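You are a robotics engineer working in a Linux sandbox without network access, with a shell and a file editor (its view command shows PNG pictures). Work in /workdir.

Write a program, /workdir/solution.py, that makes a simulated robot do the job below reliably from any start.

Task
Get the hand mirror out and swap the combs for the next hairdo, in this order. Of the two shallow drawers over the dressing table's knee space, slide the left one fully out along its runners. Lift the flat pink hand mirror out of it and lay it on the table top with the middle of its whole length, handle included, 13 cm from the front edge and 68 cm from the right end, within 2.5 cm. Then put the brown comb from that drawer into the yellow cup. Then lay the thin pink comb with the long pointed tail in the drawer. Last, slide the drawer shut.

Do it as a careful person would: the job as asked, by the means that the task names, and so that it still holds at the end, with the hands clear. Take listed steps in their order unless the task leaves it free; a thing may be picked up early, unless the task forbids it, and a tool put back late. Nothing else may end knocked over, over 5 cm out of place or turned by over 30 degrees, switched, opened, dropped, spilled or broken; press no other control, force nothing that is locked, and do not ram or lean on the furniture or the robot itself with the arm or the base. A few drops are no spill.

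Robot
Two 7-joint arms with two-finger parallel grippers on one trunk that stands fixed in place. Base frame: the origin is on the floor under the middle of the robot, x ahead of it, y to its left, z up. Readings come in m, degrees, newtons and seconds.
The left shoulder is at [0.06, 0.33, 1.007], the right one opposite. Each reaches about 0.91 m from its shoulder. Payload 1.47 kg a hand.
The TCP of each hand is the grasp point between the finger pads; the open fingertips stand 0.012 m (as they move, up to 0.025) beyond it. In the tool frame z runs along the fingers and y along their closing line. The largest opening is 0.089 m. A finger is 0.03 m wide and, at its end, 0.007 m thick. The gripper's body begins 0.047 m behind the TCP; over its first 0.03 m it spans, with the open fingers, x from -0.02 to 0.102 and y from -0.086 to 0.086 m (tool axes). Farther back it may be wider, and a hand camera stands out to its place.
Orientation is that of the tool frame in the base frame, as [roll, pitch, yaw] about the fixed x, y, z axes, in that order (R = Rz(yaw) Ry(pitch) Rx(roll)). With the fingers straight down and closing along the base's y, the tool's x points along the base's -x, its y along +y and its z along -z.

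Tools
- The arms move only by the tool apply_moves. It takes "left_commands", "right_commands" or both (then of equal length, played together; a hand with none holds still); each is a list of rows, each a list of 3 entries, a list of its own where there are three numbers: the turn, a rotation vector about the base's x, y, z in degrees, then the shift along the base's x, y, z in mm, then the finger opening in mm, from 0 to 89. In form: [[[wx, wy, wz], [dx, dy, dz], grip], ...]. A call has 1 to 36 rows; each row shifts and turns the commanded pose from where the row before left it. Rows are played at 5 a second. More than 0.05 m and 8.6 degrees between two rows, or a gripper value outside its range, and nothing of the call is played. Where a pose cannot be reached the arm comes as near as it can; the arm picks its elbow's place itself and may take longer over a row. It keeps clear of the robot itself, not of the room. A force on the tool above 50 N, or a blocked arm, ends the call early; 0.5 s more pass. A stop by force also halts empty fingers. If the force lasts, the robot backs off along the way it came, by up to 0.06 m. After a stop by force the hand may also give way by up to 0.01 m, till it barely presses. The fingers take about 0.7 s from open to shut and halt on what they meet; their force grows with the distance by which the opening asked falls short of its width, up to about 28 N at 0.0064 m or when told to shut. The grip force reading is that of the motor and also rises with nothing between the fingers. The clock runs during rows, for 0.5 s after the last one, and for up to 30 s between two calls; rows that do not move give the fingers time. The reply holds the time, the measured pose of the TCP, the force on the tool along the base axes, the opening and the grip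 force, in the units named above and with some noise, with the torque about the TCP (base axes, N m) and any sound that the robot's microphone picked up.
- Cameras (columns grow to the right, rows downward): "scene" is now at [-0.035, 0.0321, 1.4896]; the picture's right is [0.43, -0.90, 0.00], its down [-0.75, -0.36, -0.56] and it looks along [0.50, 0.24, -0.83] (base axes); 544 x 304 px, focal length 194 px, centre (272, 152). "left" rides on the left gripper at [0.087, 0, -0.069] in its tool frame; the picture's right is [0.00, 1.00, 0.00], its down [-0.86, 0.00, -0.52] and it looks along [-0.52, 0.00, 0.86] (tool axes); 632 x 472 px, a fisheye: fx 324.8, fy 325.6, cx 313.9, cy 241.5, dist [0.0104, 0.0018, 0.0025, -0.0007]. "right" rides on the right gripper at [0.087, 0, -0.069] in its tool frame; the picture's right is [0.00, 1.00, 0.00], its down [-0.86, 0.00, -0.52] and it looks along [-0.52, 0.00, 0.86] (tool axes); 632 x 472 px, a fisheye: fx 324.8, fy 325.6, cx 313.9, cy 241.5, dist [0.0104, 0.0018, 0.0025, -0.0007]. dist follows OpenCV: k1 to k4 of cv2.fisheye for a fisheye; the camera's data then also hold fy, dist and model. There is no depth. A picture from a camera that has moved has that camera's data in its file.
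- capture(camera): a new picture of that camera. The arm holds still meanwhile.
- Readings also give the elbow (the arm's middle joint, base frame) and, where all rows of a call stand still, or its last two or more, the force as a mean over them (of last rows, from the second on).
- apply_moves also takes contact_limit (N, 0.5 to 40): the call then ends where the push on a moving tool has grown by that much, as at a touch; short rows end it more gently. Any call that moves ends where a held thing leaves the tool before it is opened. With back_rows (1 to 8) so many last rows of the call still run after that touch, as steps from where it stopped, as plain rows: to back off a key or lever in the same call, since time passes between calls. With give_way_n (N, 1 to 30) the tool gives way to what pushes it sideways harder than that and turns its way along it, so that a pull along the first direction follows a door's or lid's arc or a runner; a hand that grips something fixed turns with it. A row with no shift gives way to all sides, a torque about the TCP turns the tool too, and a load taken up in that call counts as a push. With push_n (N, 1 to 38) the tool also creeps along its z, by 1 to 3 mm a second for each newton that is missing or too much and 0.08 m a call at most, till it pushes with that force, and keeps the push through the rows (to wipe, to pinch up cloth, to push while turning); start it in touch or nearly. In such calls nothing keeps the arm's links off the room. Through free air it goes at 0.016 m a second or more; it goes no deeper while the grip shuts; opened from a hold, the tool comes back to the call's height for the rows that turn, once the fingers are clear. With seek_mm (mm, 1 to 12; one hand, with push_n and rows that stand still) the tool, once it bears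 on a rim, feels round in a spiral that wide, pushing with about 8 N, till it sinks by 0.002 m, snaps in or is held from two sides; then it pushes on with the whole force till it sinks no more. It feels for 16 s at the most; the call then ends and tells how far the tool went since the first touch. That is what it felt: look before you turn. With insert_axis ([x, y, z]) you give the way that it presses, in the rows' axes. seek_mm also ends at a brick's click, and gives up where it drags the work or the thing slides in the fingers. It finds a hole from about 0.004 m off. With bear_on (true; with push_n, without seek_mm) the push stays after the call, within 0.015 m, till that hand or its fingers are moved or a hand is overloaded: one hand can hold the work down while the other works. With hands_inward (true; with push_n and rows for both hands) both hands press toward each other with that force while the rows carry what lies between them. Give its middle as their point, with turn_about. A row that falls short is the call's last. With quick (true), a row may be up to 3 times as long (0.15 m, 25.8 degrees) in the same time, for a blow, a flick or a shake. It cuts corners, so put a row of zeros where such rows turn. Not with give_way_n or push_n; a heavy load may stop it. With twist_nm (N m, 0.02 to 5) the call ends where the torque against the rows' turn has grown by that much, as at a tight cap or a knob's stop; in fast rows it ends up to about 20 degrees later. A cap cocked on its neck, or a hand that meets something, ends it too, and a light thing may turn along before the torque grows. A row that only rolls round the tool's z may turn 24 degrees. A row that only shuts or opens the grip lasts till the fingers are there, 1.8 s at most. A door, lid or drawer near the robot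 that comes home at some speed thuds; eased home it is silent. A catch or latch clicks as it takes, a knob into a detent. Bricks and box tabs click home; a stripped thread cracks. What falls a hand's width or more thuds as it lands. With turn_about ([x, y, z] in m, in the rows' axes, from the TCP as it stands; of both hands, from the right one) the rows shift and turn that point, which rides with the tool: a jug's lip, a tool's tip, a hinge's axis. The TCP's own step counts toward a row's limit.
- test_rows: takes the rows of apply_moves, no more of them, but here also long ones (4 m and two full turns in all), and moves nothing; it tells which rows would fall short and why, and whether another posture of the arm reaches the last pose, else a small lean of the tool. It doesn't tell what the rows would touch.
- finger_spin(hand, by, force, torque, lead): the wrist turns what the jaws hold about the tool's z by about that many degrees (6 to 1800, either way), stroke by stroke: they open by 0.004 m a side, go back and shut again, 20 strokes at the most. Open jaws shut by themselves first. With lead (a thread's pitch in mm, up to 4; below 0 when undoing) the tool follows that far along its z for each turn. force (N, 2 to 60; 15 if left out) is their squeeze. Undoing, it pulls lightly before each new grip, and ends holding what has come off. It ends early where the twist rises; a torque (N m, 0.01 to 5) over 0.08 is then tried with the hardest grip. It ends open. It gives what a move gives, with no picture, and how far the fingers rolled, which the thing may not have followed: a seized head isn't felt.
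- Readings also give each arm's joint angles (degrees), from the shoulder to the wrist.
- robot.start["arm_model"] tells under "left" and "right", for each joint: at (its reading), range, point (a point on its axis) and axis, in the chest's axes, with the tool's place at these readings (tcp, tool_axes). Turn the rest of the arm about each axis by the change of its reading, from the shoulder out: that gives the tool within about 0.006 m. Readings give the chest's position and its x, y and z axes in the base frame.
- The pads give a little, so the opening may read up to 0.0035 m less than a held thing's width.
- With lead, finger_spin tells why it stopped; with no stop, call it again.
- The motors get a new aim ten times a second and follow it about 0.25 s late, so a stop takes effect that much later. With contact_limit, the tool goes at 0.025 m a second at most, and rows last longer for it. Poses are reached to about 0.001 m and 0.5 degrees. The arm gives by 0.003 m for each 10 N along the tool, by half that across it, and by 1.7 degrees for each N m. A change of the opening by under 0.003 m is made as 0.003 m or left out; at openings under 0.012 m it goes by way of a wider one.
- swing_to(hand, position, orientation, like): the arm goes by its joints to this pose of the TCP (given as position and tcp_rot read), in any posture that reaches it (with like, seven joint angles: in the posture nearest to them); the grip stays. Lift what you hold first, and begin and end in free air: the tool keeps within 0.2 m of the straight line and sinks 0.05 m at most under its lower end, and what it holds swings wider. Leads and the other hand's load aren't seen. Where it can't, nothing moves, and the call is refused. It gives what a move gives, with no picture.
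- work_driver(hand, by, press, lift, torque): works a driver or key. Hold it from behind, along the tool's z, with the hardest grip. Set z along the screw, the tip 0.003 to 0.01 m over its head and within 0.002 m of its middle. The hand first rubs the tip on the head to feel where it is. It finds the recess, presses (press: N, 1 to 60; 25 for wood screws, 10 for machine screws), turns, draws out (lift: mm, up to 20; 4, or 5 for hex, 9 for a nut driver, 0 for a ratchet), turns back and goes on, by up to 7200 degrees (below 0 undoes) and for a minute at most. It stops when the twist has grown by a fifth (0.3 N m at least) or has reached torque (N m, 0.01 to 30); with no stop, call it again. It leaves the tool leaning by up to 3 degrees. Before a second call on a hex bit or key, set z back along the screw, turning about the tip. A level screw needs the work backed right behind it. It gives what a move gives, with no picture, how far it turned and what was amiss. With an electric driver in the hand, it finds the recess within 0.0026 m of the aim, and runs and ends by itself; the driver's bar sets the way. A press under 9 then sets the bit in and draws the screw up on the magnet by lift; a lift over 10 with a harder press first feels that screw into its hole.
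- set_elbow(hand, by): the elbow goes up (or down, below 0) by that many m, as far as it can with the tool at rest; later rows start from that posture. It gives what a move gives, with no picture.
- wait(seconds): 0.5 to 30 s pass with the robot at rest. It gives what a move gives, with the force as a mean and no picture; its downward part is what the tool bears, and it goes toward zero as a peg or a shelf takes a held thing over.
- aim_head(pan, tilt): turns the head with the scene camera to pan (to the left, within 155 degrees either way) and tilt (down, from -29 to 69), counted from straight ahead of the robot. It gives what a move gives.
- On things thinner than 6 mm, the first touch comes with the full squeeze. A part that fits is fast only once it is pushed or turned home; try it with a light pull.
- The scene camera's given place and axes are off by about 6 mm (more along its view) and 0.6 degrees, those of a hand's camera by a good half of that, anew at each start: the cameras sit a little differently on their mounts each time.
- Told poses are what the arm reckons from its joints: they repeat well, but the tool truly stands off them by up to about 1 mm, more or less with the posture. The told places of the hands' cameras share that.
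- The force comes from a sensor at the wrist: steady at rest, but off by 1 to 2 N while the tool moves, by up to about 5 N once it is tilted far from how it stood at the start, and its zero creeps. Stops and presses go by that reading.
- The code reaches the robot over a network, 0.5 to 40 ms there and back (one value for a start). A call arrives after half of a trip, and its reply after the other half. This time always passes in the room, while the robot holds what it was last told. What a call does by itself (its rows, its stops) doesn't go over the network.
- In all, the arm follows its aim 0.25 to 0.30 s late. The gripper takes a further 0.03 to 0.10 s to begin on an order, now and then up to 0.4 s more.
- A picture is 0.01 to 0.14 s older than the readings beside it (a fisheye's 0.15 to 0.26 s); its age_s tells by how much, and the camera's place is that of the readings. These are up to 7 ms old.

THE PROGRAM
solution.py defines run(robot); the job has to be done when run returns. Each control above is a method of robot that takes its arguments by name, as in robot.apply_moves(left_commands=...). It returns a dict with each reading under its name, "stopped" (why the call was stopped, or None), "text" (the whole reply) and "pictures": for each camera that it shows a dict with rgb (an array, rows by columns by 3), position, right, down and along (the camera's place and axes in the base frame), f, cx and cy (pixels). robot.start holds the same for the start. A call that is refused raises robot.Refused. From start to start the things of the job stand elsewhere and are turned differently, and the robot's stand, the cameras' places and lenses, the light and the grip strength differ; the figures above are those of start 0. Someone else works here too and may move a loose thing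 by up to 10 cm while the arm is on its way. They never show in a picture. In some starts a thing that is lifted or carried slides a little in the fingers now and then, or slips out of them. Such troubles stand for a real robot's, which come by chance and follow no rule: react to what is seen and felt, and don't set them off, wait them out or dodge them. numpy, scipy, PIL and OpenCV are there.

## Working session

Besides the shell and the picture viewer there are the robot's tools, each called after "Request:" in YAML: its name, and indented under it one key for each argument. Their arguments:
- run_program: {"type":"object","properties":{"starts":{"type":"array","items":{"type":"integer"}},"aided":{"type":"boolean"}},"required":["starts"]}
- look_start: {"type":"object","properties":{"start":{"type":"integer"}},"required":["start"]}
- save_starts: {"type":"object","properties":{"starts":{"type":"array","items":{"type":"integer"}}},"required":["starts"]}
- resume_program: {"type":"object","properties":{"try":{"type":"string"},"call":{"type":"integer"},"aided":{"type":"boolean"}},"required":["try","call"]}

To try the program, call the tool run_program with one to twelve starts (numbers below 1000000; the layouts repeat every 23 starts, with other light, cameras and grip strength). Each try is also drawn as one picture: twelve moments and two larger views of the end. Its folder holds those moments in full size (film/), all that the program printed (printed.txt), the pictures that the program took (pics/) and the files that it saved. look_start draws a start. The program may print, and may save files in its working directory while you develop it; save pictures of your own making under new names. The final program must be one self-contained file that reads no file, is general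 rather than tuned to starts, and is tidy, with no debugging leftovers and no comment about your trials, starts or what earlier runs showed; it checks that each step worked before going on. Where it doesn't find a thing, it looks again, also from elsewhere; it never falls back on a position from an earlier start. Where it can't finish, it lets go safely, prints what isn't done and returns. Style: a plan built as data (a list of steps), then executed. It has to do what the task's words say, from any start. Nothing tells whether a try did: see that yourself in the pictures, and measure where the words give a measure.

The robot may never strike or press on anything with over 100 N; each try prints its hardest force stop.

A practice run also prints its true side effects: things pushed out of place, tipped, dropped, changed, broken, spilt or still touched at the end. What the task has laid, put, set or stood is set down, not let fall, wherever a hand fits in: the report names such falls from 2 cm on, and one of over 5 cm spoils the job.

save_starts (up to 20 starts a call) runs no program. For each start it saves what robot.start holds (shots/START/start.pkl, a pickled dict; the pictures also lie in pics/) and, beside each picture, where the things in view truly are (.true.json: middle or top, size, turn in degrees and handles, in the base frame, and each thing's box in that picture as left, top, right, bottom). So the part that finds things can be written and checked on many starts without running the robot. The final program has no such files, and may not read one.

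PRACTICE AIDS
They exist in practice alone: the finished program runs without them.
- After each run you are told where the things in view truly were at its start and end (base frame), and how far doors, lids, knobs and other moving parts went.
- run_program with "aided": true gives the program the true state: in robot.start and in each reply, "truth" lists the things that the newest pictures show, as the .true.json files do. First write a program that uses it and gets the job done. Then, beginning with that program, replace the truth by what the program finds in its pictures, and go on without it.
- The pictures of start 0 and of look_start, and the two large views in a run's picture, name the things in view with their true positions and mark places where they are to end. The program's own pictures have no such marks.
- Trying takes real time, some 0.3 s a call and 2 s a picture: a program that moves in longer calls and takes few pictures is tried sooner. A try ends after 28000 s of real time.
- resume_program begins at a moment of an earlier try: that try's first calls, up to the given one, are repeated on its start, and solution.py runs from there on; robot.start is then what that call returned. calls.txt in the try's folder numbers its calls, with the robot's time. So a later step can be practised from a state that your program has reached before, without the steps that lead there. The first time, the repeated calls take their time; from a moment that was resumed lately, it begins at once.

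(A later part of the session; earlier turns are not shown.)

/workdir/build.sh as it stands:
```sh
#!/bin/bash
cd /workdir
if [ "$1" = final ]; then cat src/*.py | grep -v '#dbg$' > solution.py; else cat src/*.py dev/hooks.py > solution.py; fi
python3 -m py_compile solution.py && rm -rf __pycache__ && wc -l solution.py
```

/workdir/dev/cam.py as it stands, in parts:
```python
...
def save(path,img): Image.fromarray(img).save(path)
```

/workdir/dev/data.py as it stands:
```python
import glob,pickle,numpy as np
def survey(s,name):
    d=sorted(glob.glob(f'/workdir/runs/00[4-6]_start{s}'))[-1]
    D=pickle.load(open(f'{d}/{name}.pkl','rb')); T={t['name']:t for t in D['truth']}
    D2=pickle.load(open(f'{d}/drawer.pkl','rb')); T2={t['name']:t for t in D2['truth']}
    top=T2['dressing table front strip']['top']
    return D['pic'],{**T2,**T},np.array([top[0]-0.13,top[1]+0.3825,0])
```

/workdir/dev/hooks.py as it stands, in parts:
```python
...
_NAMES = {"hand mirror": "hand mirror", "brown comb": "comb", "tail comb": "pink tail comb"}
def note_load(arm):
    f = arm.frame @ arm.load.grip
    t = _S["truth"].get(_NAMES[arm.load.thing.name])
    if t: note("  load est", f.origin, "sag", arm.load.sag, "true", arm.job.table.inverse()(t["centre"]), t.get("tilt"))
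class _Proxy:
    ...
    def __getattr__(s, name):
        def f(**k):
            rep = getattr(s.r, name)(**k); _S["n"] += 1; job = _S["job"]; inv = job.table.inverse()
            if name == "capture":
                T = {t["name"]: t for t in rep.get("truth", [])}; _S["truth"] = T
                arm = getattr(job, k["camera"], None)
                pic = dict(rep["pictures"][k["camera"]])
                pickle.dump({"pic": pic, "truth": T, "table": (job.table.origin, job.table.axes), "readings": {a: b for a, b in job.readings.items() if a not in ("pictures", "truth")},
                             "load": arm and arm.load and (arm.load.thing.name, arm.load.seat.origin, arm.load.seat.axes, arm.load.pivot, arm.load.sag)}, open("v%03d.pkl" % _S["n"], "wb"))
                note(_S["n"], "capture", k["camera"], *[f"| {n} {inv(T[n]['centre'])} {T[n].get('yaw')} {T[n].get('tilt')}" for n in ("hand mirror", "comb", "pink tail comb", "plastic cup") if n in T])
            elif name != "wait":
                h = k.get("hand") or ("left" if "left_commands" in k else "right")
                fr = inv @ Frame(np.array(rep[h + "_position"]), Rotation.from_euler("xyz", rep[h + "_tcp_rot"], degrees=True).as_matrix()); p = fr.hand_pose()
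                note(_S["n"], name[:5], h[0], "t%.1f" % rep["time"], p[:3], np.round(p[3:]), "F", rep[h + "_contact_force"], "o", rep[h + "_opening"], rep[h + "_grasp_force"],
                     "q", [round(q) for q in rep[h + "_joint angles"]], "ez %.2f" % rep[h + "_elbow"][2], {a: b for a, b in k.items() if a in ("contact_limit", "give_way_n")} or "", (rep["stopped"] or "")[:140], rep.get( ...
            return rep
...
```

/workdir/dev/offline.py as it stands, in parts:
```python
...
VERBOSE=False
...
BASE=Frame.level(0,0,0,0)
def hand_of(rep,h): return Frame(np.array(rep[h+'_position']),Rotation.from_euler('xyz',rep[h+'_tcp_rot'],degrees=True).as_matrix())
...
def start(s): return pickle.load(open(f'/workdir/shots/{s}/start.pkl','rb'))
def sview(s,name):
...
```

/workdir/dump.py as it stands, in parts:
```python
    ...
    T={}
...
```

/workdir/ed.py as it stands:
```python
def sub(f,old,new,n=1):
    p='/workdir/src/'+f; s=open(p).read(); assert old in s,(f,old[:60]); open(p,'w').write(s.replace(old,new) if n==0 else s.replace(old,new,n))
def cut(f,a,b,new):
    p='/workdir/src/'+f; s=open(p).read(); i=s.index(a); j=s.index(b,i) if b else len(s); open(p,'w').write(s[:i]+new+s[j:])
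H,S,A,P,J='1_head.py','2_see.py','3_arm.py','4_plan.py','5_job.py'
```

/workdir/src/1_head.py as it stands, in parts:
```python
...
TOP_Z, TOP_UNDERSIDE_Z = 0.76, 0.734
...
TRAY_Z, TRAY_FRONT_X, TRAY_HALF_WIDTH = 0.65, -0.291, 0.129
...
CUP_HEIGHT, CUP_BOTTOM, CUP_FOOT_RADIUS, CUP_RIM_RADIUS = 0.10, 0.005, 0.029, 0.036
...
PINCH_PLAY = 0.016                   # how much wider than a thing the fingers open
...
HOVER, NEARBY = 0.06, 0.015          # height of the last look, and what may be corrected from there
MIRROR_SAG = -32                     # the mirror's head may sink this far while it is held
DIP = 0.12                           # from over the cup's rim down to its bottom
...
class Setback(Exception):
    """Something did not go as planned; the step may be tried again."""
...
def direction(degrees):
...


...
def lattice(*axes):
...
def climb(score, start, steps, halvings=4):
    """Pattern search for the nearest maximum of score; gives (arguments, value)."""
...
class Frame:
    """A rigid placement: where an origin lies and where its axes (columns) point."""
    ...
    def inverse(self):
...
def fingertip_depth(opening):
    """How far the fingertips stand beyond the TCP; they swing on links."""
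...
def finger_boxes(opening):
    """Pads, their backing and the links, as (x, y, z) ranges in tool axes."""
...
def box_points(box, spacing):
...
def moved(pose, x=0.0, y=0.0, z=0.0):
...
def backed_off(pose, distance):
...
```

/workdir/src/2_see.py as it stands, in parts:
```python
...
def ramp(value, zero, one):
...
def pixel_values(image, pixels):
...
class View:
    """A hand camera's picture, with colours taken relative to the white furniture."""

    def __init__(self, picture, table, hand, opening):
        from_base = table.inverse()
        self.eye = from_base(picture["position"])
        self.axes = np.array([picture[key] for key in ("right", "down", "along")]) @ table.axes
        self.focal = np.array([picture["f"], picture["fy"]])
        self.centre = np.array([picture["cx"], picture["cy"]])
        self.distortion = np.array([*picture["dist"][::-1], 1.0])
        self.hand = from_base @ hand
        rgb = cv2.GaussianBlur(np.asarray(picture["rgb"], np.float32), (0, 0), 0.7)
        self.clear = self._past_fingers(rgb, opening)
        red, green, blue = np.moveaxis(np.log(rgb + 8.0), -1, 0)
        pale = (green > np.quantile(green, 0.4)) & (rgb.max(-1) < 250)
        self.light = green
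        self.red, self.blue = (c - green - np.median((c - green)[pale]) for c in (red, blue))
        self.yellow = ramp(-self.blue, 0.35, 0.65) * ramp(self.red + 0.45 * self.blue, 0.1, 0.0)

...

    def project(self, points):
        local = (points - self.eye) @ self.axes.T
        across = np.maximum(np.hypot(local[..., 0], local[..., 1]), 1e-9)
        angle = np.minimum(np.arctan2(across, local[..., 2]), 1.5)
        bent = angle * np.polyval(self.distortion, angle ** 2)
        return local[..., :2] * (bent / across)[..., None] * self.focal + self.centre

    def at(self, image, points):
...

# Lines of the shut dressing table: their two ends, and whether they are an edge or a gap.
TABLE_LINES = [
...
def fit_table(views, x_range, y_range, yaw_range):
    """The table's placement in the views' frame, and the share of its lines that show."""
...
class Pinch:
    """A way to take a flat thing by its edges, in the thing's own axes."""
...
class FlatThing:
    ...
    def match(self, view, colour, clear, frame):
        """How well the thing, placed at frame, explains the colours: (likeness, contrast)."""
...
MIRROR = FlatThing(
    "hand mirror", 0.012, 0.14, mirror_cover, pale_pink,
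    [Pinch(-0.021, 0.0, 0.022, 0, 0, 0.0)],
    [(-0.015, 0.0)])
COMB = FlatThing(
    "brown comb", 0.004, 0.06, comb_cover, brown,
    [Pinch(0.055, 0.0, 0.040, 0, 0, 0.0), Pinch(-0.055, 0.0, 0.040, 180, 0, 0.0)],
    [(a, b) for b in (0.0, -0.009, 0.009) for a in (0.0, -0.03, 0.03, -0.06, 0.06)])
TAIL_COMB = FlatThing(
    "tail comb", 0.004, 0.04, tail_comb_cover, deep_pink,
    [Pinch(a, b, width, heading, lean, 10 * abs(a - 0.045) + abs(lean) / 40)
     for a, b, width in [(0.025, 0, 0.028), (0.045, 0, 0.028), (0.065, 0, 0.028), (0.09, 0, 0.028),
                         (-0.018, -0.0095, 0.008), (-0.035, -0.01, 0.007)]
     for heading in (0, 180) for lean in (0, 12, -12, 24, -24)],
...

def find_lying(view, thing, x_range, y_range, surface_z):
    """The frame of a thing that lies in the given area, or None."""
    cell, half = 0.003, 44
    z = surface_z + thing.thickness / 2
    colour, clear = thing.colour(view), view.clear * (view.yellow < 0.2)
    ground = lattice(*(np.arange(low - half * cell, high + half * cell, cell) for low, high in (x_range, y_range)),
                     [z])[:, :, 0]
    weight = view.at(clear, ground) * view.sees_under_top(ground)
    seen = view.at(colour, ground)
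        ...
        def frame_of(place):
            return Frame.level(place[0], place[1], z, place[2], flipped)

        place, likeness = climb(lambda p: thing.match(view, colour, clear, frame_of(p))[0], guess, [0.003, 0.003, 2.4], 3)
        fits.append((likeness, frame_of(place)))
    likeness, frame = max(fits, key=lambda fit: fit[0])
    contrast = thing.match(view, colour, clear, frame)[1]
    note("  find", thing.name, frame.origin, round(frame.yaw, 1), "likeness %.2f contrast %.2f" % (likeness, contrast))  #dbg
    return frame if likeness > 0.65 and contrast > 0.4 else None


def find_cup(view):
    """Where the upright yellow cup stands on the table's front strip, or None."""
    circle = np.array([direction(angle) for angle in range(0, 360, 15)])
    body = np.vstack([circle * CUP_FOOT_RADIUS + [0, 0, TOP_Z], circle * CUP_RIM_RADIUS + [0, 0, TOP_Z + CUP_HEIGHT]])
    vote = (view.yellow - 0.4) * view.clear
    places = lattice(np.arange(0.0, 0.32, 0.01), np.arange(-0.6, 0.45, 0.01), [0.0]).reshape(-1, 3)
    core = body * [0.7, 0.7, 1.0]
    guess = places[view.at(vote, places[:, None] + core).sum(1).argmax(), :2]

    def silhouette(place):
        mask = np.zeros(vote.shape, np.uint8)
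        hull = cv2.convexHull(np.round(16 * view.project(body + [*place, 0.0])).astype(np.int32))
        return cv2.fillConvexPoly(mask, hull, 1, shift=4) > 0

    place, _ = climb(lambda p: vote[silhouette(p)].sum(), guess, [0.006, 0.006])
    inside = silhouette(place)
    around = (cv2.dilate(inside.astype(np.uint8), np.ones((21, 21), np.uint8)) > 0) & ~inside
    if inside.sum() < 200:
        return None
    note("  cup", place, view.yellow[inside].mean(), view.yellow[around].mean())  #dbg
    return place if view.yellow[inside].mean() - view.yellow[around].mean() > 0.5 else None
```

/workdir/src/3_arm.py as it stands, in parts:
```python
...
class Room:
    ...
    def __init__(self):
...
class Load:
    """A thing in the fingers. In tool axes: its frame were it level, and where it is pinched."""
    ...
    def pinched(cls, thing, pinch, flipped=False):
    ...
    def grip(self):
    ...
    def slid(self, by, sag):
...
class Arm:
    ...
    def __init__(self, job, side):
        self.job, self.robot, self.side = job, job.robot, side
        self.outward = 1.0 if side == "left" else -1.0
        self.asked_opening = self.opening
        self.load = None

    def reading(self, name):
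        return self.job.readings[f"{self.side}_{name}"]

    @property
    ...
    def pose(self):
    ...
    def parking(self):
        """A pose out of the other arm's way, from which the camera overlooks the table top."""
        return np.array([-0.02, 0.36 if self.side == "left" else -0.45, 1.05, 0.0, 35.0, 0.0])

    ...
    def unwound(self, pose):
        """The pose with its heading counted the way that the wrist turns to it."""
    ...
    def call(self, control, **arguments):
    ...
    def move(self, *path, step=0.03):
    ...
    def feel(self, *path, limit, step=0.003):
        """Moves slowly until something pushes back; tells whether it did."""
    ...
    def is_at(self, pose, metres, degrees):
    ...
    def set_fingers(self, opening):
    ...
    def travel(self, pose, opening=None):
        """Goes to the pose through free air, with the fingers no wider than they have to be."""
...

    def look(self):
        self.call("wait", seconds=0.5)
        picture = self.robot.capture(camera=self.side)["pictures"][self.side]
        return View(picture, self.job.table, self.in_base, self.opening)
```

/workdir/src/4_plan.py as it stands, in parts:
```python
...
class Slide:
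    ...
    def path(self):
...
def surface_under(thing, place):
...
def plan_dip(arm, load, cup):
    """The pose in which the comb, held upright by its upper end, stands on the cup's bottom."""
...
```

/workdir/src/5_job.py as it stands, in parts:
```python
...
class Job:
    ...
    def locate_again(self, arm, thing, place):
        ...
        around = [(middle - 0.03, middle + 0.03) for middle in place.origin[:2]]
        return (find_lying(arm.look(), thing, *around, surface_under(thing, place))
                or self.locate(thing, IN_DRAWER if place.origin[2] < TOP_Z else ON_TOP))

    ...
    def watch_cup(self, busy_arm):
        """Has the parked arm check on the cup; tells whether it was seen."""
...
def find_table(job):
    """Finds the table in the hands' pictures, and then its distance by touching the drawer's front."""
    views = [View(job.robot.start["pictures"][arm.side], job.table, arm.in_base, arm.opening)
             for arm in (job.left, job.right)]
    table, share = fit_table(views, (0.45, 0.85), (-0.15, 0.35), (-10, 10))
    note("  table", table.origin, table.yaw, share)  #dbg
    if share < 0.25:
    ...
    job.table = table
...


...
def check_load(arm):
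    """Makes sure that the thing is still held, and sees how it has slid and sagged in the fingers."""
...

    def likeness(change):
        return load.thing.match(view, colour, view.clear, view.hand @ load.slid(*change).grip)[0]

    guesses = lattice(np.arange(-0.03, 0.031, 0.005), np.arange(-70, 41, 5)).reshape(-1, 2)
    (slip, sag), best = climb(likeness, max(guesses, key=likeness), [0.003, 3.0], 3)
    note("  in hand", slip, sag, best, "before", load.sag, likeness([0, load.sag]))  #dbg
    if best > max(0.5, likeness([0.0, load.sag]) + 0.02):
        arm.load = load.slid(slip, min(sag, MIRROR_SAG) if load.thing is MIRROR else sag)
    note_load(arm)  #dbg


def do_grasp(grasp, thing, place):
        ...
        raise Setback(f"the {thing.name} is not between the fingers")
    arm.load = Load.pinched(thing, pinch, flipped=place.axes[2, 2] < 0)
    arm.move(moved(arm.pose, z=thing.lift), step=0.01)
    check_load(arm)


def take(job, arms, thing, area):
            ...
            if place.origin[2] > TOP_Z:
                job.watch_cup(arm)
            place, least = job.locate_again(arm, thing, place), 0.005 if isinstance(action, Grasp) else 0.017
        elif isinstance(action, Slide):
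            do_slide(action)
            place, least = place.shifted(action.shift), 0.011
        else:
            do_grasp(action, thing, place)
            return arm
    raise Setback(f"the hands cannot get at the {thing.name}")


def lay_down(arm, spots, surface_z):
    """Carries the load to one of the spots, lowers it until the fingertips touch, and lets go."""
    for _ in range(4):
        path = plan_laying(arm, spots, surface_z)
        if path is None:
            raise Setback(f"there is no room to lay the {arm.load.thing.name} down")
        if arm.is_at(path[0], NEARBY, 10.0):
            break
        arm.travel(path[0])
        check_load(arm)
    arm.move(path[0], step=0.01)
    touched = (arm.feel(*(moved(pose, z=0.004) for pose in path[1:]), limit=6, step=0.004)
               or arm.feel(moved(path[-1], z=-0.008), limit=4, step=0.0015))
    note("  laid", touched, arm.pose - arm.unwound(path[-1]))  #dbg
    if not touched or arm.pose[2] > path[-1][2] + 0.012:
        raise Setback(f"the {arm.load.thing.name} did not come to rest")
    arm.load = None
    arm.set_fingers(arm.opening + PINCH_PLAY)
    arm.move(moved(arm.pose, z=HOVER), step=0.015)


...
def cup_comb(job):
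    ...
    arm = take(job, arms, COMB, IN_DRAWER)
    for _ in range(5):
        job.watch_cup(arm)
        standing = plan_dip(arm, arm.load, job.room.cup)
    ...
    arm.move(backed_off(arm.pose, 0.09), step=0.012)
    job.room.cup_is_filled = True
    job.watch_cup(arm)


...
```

View /workdir/pics/a.png

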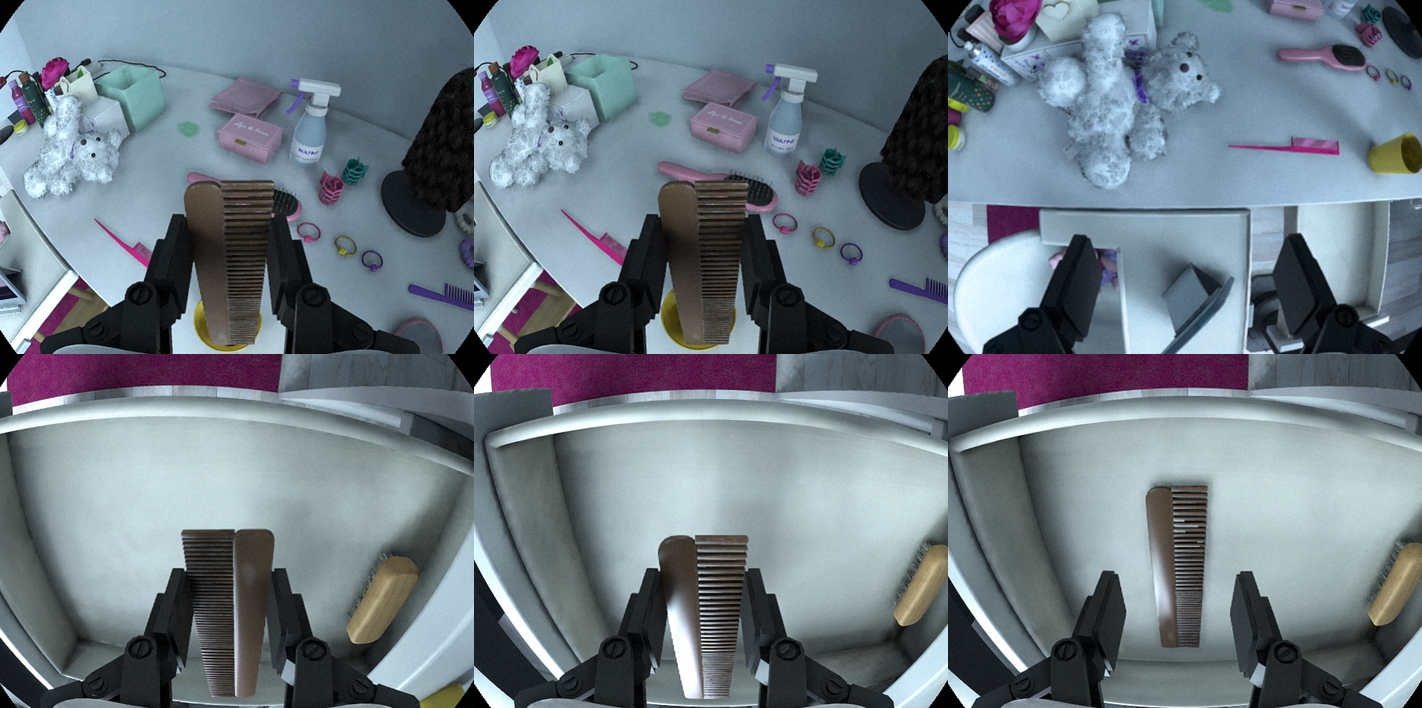

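```bash
cd /workdir
cat > dev/t3.py <<'E'
exec(open('/workdir/dev/offline.py').read())
from PIL import Image
ims=[]
for s in (0,5,11):
    v,T,e=sview(s,'drawer'); rgb=survey(s,'drawer')[0]['rgb']
    k=5; im=cv2.resize(np.clip(255*(rgb/255.)**0.55,0,255).astype(np.uint8),None,fx=k,fy=k,interpolation=cv2.INTER_CUBIC)
    for box in finger_boxes(0.0888)[0::4]:
        for p in v.project(v.hand(box_points(box,0.002))): cv2.circle(im,tuple(((p+.5)*k).astype(int)),1,(255,0,0),-1)
    ims.append(np.vstack([im[290*k:390*k,130*k:220*k],im[290*k:390*k,410*k:500*k]]))
Image.fromarray(np.hstack(ims)).save('/workdir/pics/a.png')
E
python3 -B dev/t3.py
```

```text
(no output)
```

View /workdir/pics/a.png

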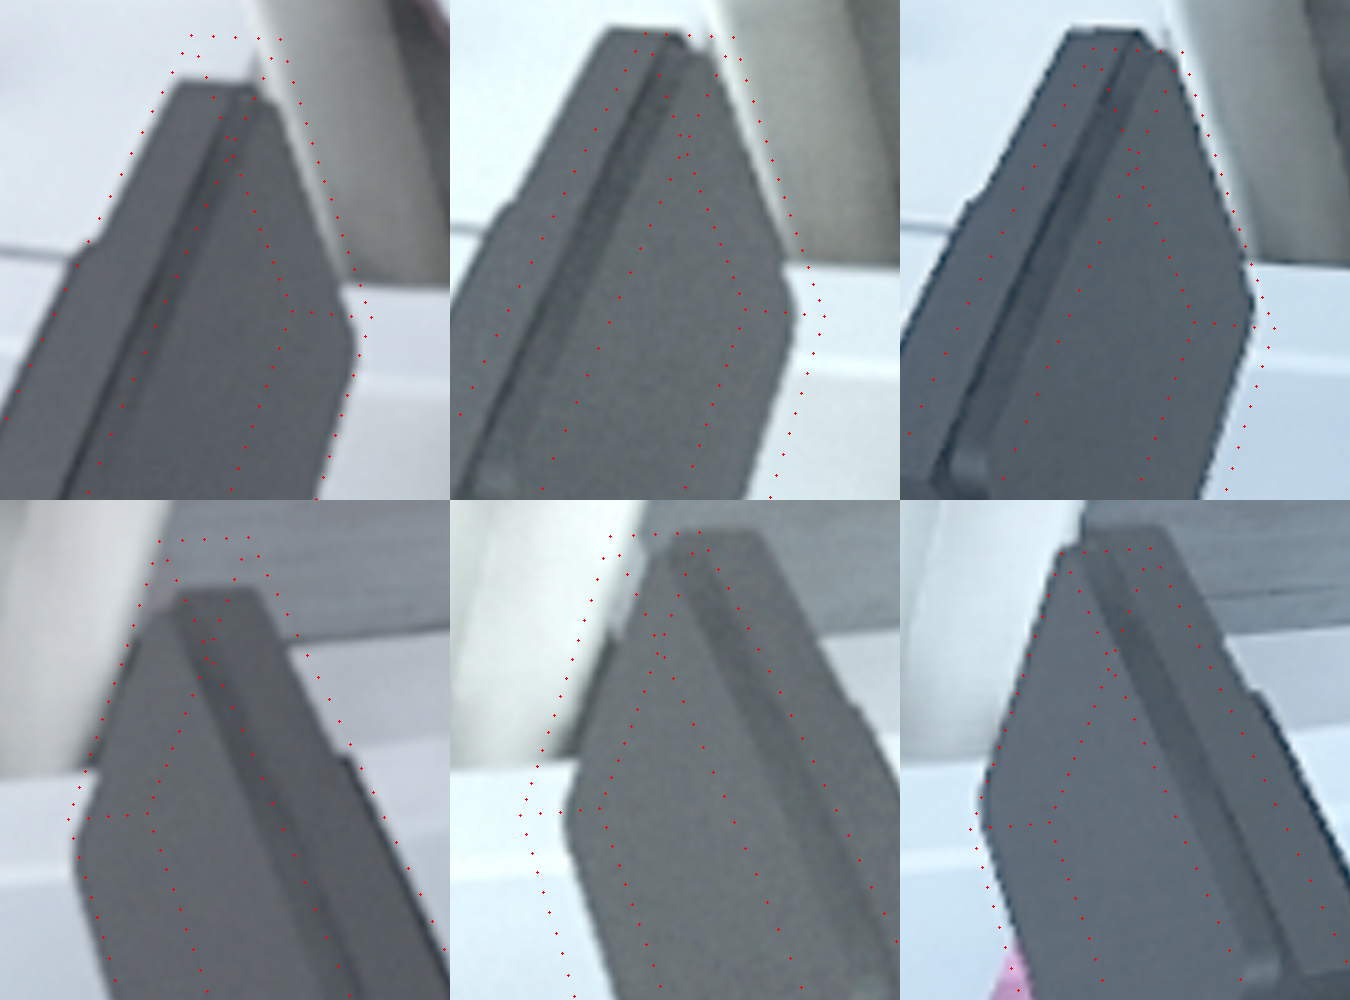

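```bash
cd /workdir; python3 -B - <<'E'
from ed import *
cut(S,'    def __init__(self, picture, table, hand, opening):','    def project(','''    def __init__(self, picture, table, hand, opening, mount_error=(0.0, 0.0, 0.0)):
        from_base = table.inverse()
        self.hand, self.opening = from_base @ hand, opening
        self.eye = from_base(picture["position"]) + self.hand.axes @ mount_error
        self.axes = np.array([picture[key] for key in ("right", "down", "along")]) @ table.axes
        self.focal = np.array([picture["f"], picture["fy"]])
        self.centre = np.array([picture["cx"], picture["cy"]])
        self.distortion = np.array([*picture["dist"][::-1], 1.0])
        rgb = cv2.GaussianBlur(np.asarray(picture["rgb"], np.float32), (0, 0), 0.7)
        red, green, blue = np.moveaxis(np.log(rgb + 8.0), -1, 0)
        pale = (green > np.quantile(green, 0.4)) & (rgb.max(-1) < 250)
        self.light = green
        self.red, self.blue = (c - green - np.median((c - green)[pale]) for c in (red, blue))
        self.yellow = ramp(-self.blue, 0.35, 0.65) * ramp(self.red + 0.45 * self.blue, 0.1, 0.0)
        rows, columns = np.indices(green.shape)
        in_lens = np.hypot(columns - self.centre[0], rows - self.centre[1]) < 1.06 * self.focal[0]
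        self.clear = in_lens.astype(np.float32)
        for box in finger_boxes(opening):
            self.hide(self.hand(box_points(box, 0.01)))

    def hide(self, points):
        """Marks the part of the picture that these points span as not showing the room."""
        hull = cv2.convexHull(np.round(self.project(points)).astype(np.int32))
        cv2.fillConvexPoly(self.clear, hull, 0)
        cv2.polylines(self.clear, [hull], True, 0, 6)

''')
sub(S,'# Lines of the shut dressing','''def mount_error(view):
    """How far the camera sits from its told place (tool axes), judged by where the fingertips show."""
    pad, tip = view.opening / 2, fingertip_depth(view.opening)
    edges = np.array([((0.015, pad + 0.007, tip - 0.009), (0.015, pad + 0.007, tip - 0.001)),
                      ((0.015, pad + 0.006, tip), (0.015, pad + 0.003, tip)),
                      ((0.012, pad, tip - 0.0005), (-0.012, pad, tip - 0.0005)),
                      ((-0.0145, pad, tip - 0.003), (-0.0145, pad, tip - 0.025))])
    edges = np.vstack([edges, edges[:, ::-1] * [1, -1, 1]])
    points = np.linspace(edges[:, 0], edges[:, 1], 8, axis=1)
    light = cv2.GaussianBlur(view.light, (0, 0), 1.0)

    def contrast(errors):
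        pixels = view.project(view.hand(points - errors[..., None, None, :]))
        along = np.gradient(pixels, axis=-2)
        outward = along[..., ::-1] * [-1, 1] / np.linalg.norm(along, axis=-1, keepdims=True)
        step = pixel_values(light, pixels + 2 * outward) - pixel_values(light, pixels - 2 * outward)
        return np.tanh(step).mean((-1, -2))

    errors = lattice(*[np.arange(-0.012, 0.0121, 0.001)] * 3).reshape(-1, 3)
    error, best = climb(contrast, errors[contrast(errors).argmax()], [0.0005] * 3, 2)
    note("  mount", error, best)  #dbg
    return error if best > 0.2 else np.zeros(3)


# Lines of the shut dressing''')
E
cat > dev/t3.py <<'E'
exec(open('/workdir/dev/offline.py').read())
last=[]
def note(*a): last[:]=a
E=[];B=[]
for s in range(40):
    st=start(s)
    for h in ('left','right'):
        E.append(mount_error(View(st['pictures'][h],BASE,hand_of(st,h),st[h+'_opening']))*1000); B.append(last[-1])
E=np.array(E); print('start: mean',E.mean(0),'sd',E.std(0),'score',np.sort(B)[[0,1,2,5,40,-1]])
R={k:[] for k in ('d','m0','m1','c0','c1','t0','t1','u0','u1','T0','T1')}
for s in range(23):
    v,T,e=sview(s,'drawer'); m=mount_error(v); R['d'].append(m*1000-E[2*s+1])
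    w,_,_=sview(s,'table'); T={**survey(s,'table')[1],**T}
    for k in (0,1):
        for key,view,thing,n,z in (('m',v,MIRROR,'hand mirror',TRAY_Z),('c',v,COMB,'comb',TRAY_Z),('t',w,TAIL_COMB,'pink tail comb',TOP_Z)):
            c=np.array(T[n]['centre'])-e
            R[key+str(k)].append(1000*(find_lying(view,thing,(c[0]-.02,c[0]+.02),(c[1]-.02,c[1]+.02),z).origin-c)[:2])
        R['u%d'%k].append(1000*(find_cup(w)-(np.array(T['plastic cup']['centre'])-e)[:2]))
        st=start(s)
        t,sc=fit_table([View(st['pictures'][h],BASE,hand_of(st,h),st[h+'_opening'],k*E[2*s+i]/1000) for i,h in enumerate(('left','right'))],(e[0]-.05,e[0]+.05),(e[1]-.05,e[1]+.05),(-4,4))
        R['T%d'%k].append([*(1000*(t.origin-e)[:2]),t.yaw])
        v.eye=v.eye+v.hand.axes@E[2*s+1]/1000; w.eye=w.eye+w.hand.axes@E[2*s]/1000
for k,x in R.items(): x=np.array(x); print(k,'mean',x.mean(0),'sd',x.std(0),'max',np.abs(x).max(0))
E
python3 -B dev/t3.py
```

```text
start: mean [-0.756 -0.15   1.356] sd [2.984 1.98  3.583] score [0.504 0.554 0.568 0.587 0.72  0.786]
d mean [ 0.174 -0.065 -0.272] sd [0.187 0.11  0.375] max [0.5  0.25 1.25]
m0 mean [-0.793 -0.174] sd [3.046 3.287] max [7.25 6.5 ]
m1 mean [ 0.022 -0.141] sd [1.137 1.325] max [2.75 3.25]
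c0 mean [-0.793  0.38 ] sd [3.078 3.148] max [7.25 6.25]
c1 mean [-0.337  0.087] sd [1.712 1.741] max [4.25 4.75]
t0 mean [ 0.543 -1.674] sd [4.59  2.725] max [11.    5.75]
t1 mean [ 0.609 -1.152] sd [2.974 1.732] max [9.5  4.25]
u0 mean [ 3.098 -2.946] sd [4.778 2.26 ] max [14.75  6.5 ]
u1 mean [ 2.783 -2.065] sd [2.375 1.954] max [7.  7.5]
T0 mean [-0.478 -0.391 -0.137] sd [4.717 4.062 0.358] max [14. 10.  1.]
T1 mean [-2.13   0.304  0.109] sd [3.505 3.342 0.19 ] max [11.   9.   0.5]
```

```bash
cd /workdir
grep -c "self.mount_error" src/3_arm.py; python3 -B - <<'E'
from ed import *
sub(A,'''        self.load = None

    def reading''','''        self.load = None
        self.mount_error = np.zeros(3)
        self.mount_error = mount_error(self.view(job.robot.start))

    def reading''')
cut(A,'    def look(self):',None,'''    def view(self, reply):
        return View(reply["pictures"][self.side], self.job.table, self.in_base, self.opening, self.mount_error)

    def look(self):
        self.call("wait", seconds=0.5)
        return self.view(self.robot.capture(camera=self.side))


''')
sub(A,"1.05, 0.0, 35.0, 0.0])","1.05, 0.0, 30.0, -22.0 * self.outward])")
cut(S,'def find_cup(',None,'''def find_cup(view, near=None):
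    """Where the upright yellow cup stands on the table's front strip (or just near a place), or None."""
    circle = np.array([direction(angle) for angle in range(0, 360, 15)])
    body = np.vstack([circle * CUP_FOOT_RADIUS + [0, 0, TOP_Z], circle * CUP_RIM_RADIUS + [0, 0, TOP_Z + CUP_HEIGHT]])
    vote = (view.yellow - 0.4) * view.clear
    if near is None:
        places = lattice(np.arange(0.0, 0.32, 0.01), np.arange(-0.6, 0.45, 0.01), [0.0]).reshape(-1, 3)
        near = places[view.at(vote, places[:, None] + body * [0.7, 0.7, 1.0]).sum(1).argmax(), :2]

    def silhouette(place):
        hull = cv2.convexHull(np.round(16 * view.project(body + [*place, 0.0])).astype(np.int32))
        return cv2.fillConvexPoly(np.zeros(vote.shape, np.uint8), hull, 1, shift=4)

    def votes(place):
        return vote[silhouette(place) > 0].sum()

    guesses = near + lattice(*[np.arange(-0.02, 0.021, 0.01)] * 2).reshape(-1, 2)
    place, _ = climb(votes, max(guesses, key=votes), [0.004, 0.004])
    inside = silhouette(place) * view.clear
    around = cv2.dilate(silhouette(place), np.ones((21, 21), np.uint8)) * view.clear - inside
    if min(inside.sum(), around.sum()) < 200:
        return None
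    shares = [np.average(view.yellow, weights=part) for part in (inside, around)]
    note("  cup", place, np.round(shares, 2), inside.sum())  #dbg
    return place if shares[0] > 0.5 and shares[1] < 0.12 else None


''')
E
cat >> dev/offline.py <<'E'
import re,os
_ME={}
def runview(d,n):
    d=sorted(glob.glob(f'/workdir/runs/*{d}'))[-1] if not os.path.isdir(d) else d
    D=pickle.load(open(f'{d}/v{n:03d}.pkl','rb')); r=D['readings']; p=D['pic']
    h=min(('left','right'),key=lambda h:np.linalg.norm(np.subtract(r[h+'_position'],p['position'])))
    if 'mount' in D: m=D['mount']
    else:
        s=int(d.split('start')[-1]); st=start(s)
        if (s,h) not in _ME: _ME[s,h]=mount_error(View(st['pictures'][h],BASE,hand_of(st,h),st[h+'_opening']))
        m=_ME[s,h]
    table=Frame(*D['table']); v=View(p,table,hand_of(r,h),r[h+'_opening'],m); v.rgb=p['rgb']; v.side=h
    v.truth={k:(table.inverse()(t['centre']),t.get('yaw'),t.get('tilt')) for k,t in D['truth'].items() if 'centre' in t}
    L=D['load']; v.load=L and Load({t.name:t for t in (MIRROR,COMB,TAIL_COMB)}[L[0]],Frame(L[1],L[2]),L[3],L[4])
    return v
E
cat > dev/t4.py <<'E'
exec(open('/workdir/dev/offline.py').read())
for n in (83,88,93,101,107,154,159,167,173,198,203,211,217):
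    v=runview('015_start22',n); out=[]
    for fl in (False,True):
        load=Load.pinched(COMB,COMB.pinches[0],fl); colour=COMB.colour(v)
        f=lambda c: COMB.match(v,colour,v.clear,v.hand@load.slid(*c).grip)[0]
        g=lattice(np.arange(-0.03, 0.031, 0.005), np.arange(-70, 41, 5)).reshape(-1, 2)
        c,b=climb(f,max(g,key=f),[.003,3],3); out.append((b,c,f([0,0])))
    b,c,f0=max(out,key=lambda o:o[0])
    v.hide(v.hand(load.grip(COMB.outline))); VERBOSE=True
    print(n,c,'%.2f %.2f'%(b,f0),end=' ')
    cup=find_cup(v,np.array([.085,-.047])) if v.hand.origin[2]>.9 else print(); VERBOSE=False
E
python3 -B dev/t4.py
```

```text
0
83 [0.005 0.   ] 0.62 0.53 
88 [0.004 0.75 ] 0.81 0.76   cup [ 0.087 -0.038] [0.98 0.01] 1237.0
93 [0.005 2.25 ] 0.79 0.70   cup [ 0.087 -0.038] [0.99 0.01] 921.0
101 [0.006 2.25 ] 0.75 0.66   cup [ 0.087 -0.038] [0.99 0.01] 1465.0
107 [ 0.006 -1.5  ] 0.44 0.34 
154 [0.004 5.   ] 0.77 0.72 
159 [0.003 0.   ] 0.79 0.77   cup [ 0.087 -0.038] [0.97 0.01] 700.0
167 [0.004 0.   ] 0.77 0.74   cup [ 0.087 -0.038] [0.97 0.01] 1160.0
173 [ -0.001 -35.   ] 0.43 0.33 
198 [ -0.001 -38.   ] 0.45 0.37 
203 [0.003 3.5  ] 0.77 0.70   cup [ 0.087 -0.038] [0.99 0.01] 1535.0
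211 [0.002 0.75 ] 0.79 0.75   cup [ 0.087 -0.037] [0.97 0.01] 1144.0
217 [ -0.001 -35.   ] 0.43 0.34 
```

```bash
cd /workdir; python3 -B - <<'E'
from ed import *
cut(J,'    def likeness(change):','    note_load','''    def likeness(change):
        grip = load.slid(*change).grip
        return load.thing.match(view, colour, view.clear, view.hand @ grip)[0] - 0.004 * abs(change[1] - load.sag)

    guesses = lattice(np.arange(-0.03, 0.031, 0.005), load.sag + np.arange(-45, 46, 5)).reshape(-1, 2)
    (slip, sag), best = climb(likeness, max(guesses, key=likeness), [0.003, 3.0], 3)
    note("  in hand %.4f %.1f like %.2f before %.1f %.2f" % (slip, sag, best, load.sag, likeness([0, load.sag])))  #dbg
    if best > max(0.55, likeness([0.0, load.sag]) + 0.05):
        arm.load = load.slid(slip, min(sag, MIRROR_SAG) if load.thing is MIRROR else sag)
    view.hide(view.hand(arm.load.grip(load.thing.outline)))
''')
sub(J,"    note_load(arm)  #dbg\n","    note_load(arm)  #dbg\n    return view\n")
sub(J,"    arm.load = Load.pinched(thing, pinch, flipped=place.axes[2, 2] < 0)\n","    arm.load = Load.pinched(thing, pinch, flipped=place.axes[2, 2] < 0).slid(0.0, MIRROR_SAG * (thing is MIRROR))\n")
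cut(J,'    for _ in range(5):\n        job.watch_cup','    arm.load = None\n    arm.set_fingers(arm.opening + PINCH_PLAY)\n    arm.move(backed_off(arm.pose, 0.09)','''    job.watch_cup(arm)
    cup = None
    for _ in range(6):
        standing = plan_dip(arm, arm.load, job.room.cup)
        if standing is None:
            raise Setback("the cup is out of reach")
        note("  dip", arm.side, standing)  #dbg
        if cup is not None and arm.is_at(moved(standing, z=DIP), NEARBY, 10.0):
            break
        arm.travel(moved(standing, z=DIP))
        cup = find_cup(check_load(arm), near=job.room.cup)
        if cup is None:
            job.watch_cup(arm)
        else:
            job.room.cup = cup
    else:
        raise Setback("the cup is not to be seen under the comb")
    arm.move(moved(standing, z=DIP), step=0.01)
    touched = arm.feel(moved(standing, z=-0.012), limit=2, step=0.004)
    note("  dipped", touched, arm.pose - arm.unwound(standing))  #dbg
    found = find_cup(check_load(arm), near=cup)
    if not touched or arm.pose[2] > standing[2] + 0.018 or found is None or np.linalg.norm(found - cup) > 0.02:
        arm.move(moved(standing, z=DIP), step=0.008)
        raise Setback("the comb did not reach the cup's bottom")
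''')
sub(J,'''    views = [View(job.robot.start["pictures"][arm.side], job.table, arm.in_base, arm.opening)
             for arm in (job.left, job.right)]
''','''    views = [arm.view(job.robot.start) for arm in (job.left, job.right)]
''')
sub(J,"    job.room.cup_is_filled = True\n","    job.room.cup_is_filled = True\n    arm.look()  #dbg\n")
sub(S,"def find_lying(view, thing, x_range, y_range, surface_z):","def find_lying(view, thing, x_range, y_range, surface_z, least_likeness=0.65):")
sub(S,"likeness > 0.65 and","likeness > least_likeness and")
sub(J,"surface_under(thing, place))\n                or","surface_under(thing, place), 0.55)\n                or")
E
sed -i 's/pickle.dump({"pic": pic,/pickle.dump({"mount": arm and arm.mount_error, "pic": pic,/' dev/hooks.py
cat > G <<'E'
#!/bin/bash
# G pattern : short log (no moves, no captures)
for p in "$@"; do /workdir/L $p STEP 150 | grep -v -E '^[0-9]+ (r|l|swing|capture) |drawer out|^ cup|^ table' | sed -e 's/Pinch(along=//; s/, across.*heading=/ h/; s/, cost.*//' ; done
E
chmod +x G; ./build.sh
```

```text
1247 solution.py
```

Request:
run_program:
  starts: [22]
  aided: true

```text
start 22: the program ran to its end; ended at 409 s after 227 calls; force stops 0; side effects: none; picture: runs/016_start22/film.png
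truly, at the start (base frame, m): left shallow drawer middle [0.764, 0.082, 0.665], slid to 0.0 (shut 0.0, open 0.32); dressing table front strip top [0.73, -0.3, 0.76], turned -90.0 degrees; plastic cup middle [0.684, 0.041, 0.81], turned 5.0 degrees; pink tail comb middle [0.708, 0.256, 0.762], turned -92.0 degrees; tablet power button middle [0.51, 0.423, 0.951], slid to -0.0 (shut 0.0, open 0.001); grey tablet middle [0.455, 0.425, 0.856], turned -40.0 degrees; tray release button middle [0.397, 0.322, 0.74], slid to -0.0 (shut 0.0, open 0.006); grey tablet stand middle [0.452, 0.421, 0.813], turned -40.0 degrees
truly, at the end (base frame, m): left shallow drawer middle [0.444, 0.082, 0.665], slid to 0.32 (shut 0.0, open 0.32); hand mirror middle [0.73, -0.197, 0.766], turned -60.0 degrees; dressing table front strip top [0.73, -0.3, 0.76], turned -90.0 degrees; comb middle [0.418, 0.084, 0.652], turned -90.0 degrees; plastic cup middle [0.685, 0.041, 0.81], turned 5.0 degrees; pink tail comb middle [0.708, 0.256, 0.762], turned -92.0 degrees; left shallow drawer tray top [0.502, 0.082, 0.65], turned -90.0 degrees; tablet power button middle [0.51, 0.423, 0.951], slid to -0.0 (shut 0.0, open 0.001); tray release button middle [0.397, 0.322, 0.74], slid to -0.0 (shut 0.0, open 0.006); grey tablet middle [0.455, 0.425, 0.856], turned -40.0 degrees; nail brush middle [0.635, 0.082, 0.667], turned -90.0 degrees; grey tablet stand middle [0.452, 0.421, 0.813], turned -40.0 degrees; white teddy bear middle [0.771, 0.535, 0.816]; high chair tray middle [0.399, 0.478, 0.741], slid to 0.0 (shut 0.0, open 0.07); pink silk peony middle [0.86, 0.63, 0.937], turned -63.0 degrees; cream heart pot middle [0.885, 0.608, 0.914], turned -90.0 degrees
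truly, parts that move: left shallow drawer slides from 0 (shut) to 320 (open) mm: 0 at the start, 0 to 320 on the way, 320 at the end; tablet power button slides from 0 (shut) to 1 (open) mm: -0 at the start, -0 to -0 on the way, -0 at the end; tray release button slides from 0 (shut) to 6 (open) mm: -0 at the start, -0 to -0 on the way, -0 at the end; high chair tray slides from 0 (shut) to 70 (open) mm: 0 at the start, 0 to 0 on the way, 0 at the end; right little drawer slides from 0 (shut) to 52 (open) mm: 0 at the start, 0 to 0 on the way, 0 at the end; middle little drawer slides from 0 (shut) to 52 (open) mm: 0 at the start, 0 to 0 on the way, 0 at the end; right shallow drawer slides from 0 (shut) to 320 (open) mm: 0 at the start, 0 to 0 on the way, 0 at the end
put the brown comb into the yellow cup: the comb did not reach the cup's bottom
put the brown comb into the yellow cup: the comb did not reach the cup's bottom
put the brown comb into the yellow cup: the comb did not reach the cup's bottom
put the brown comb into the yellow cup: the comb did not reach the cup's bottom
Not done: put the brown comb into the yellow cup; lay the tail comb in the drawer; slide the drawer shut.
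```

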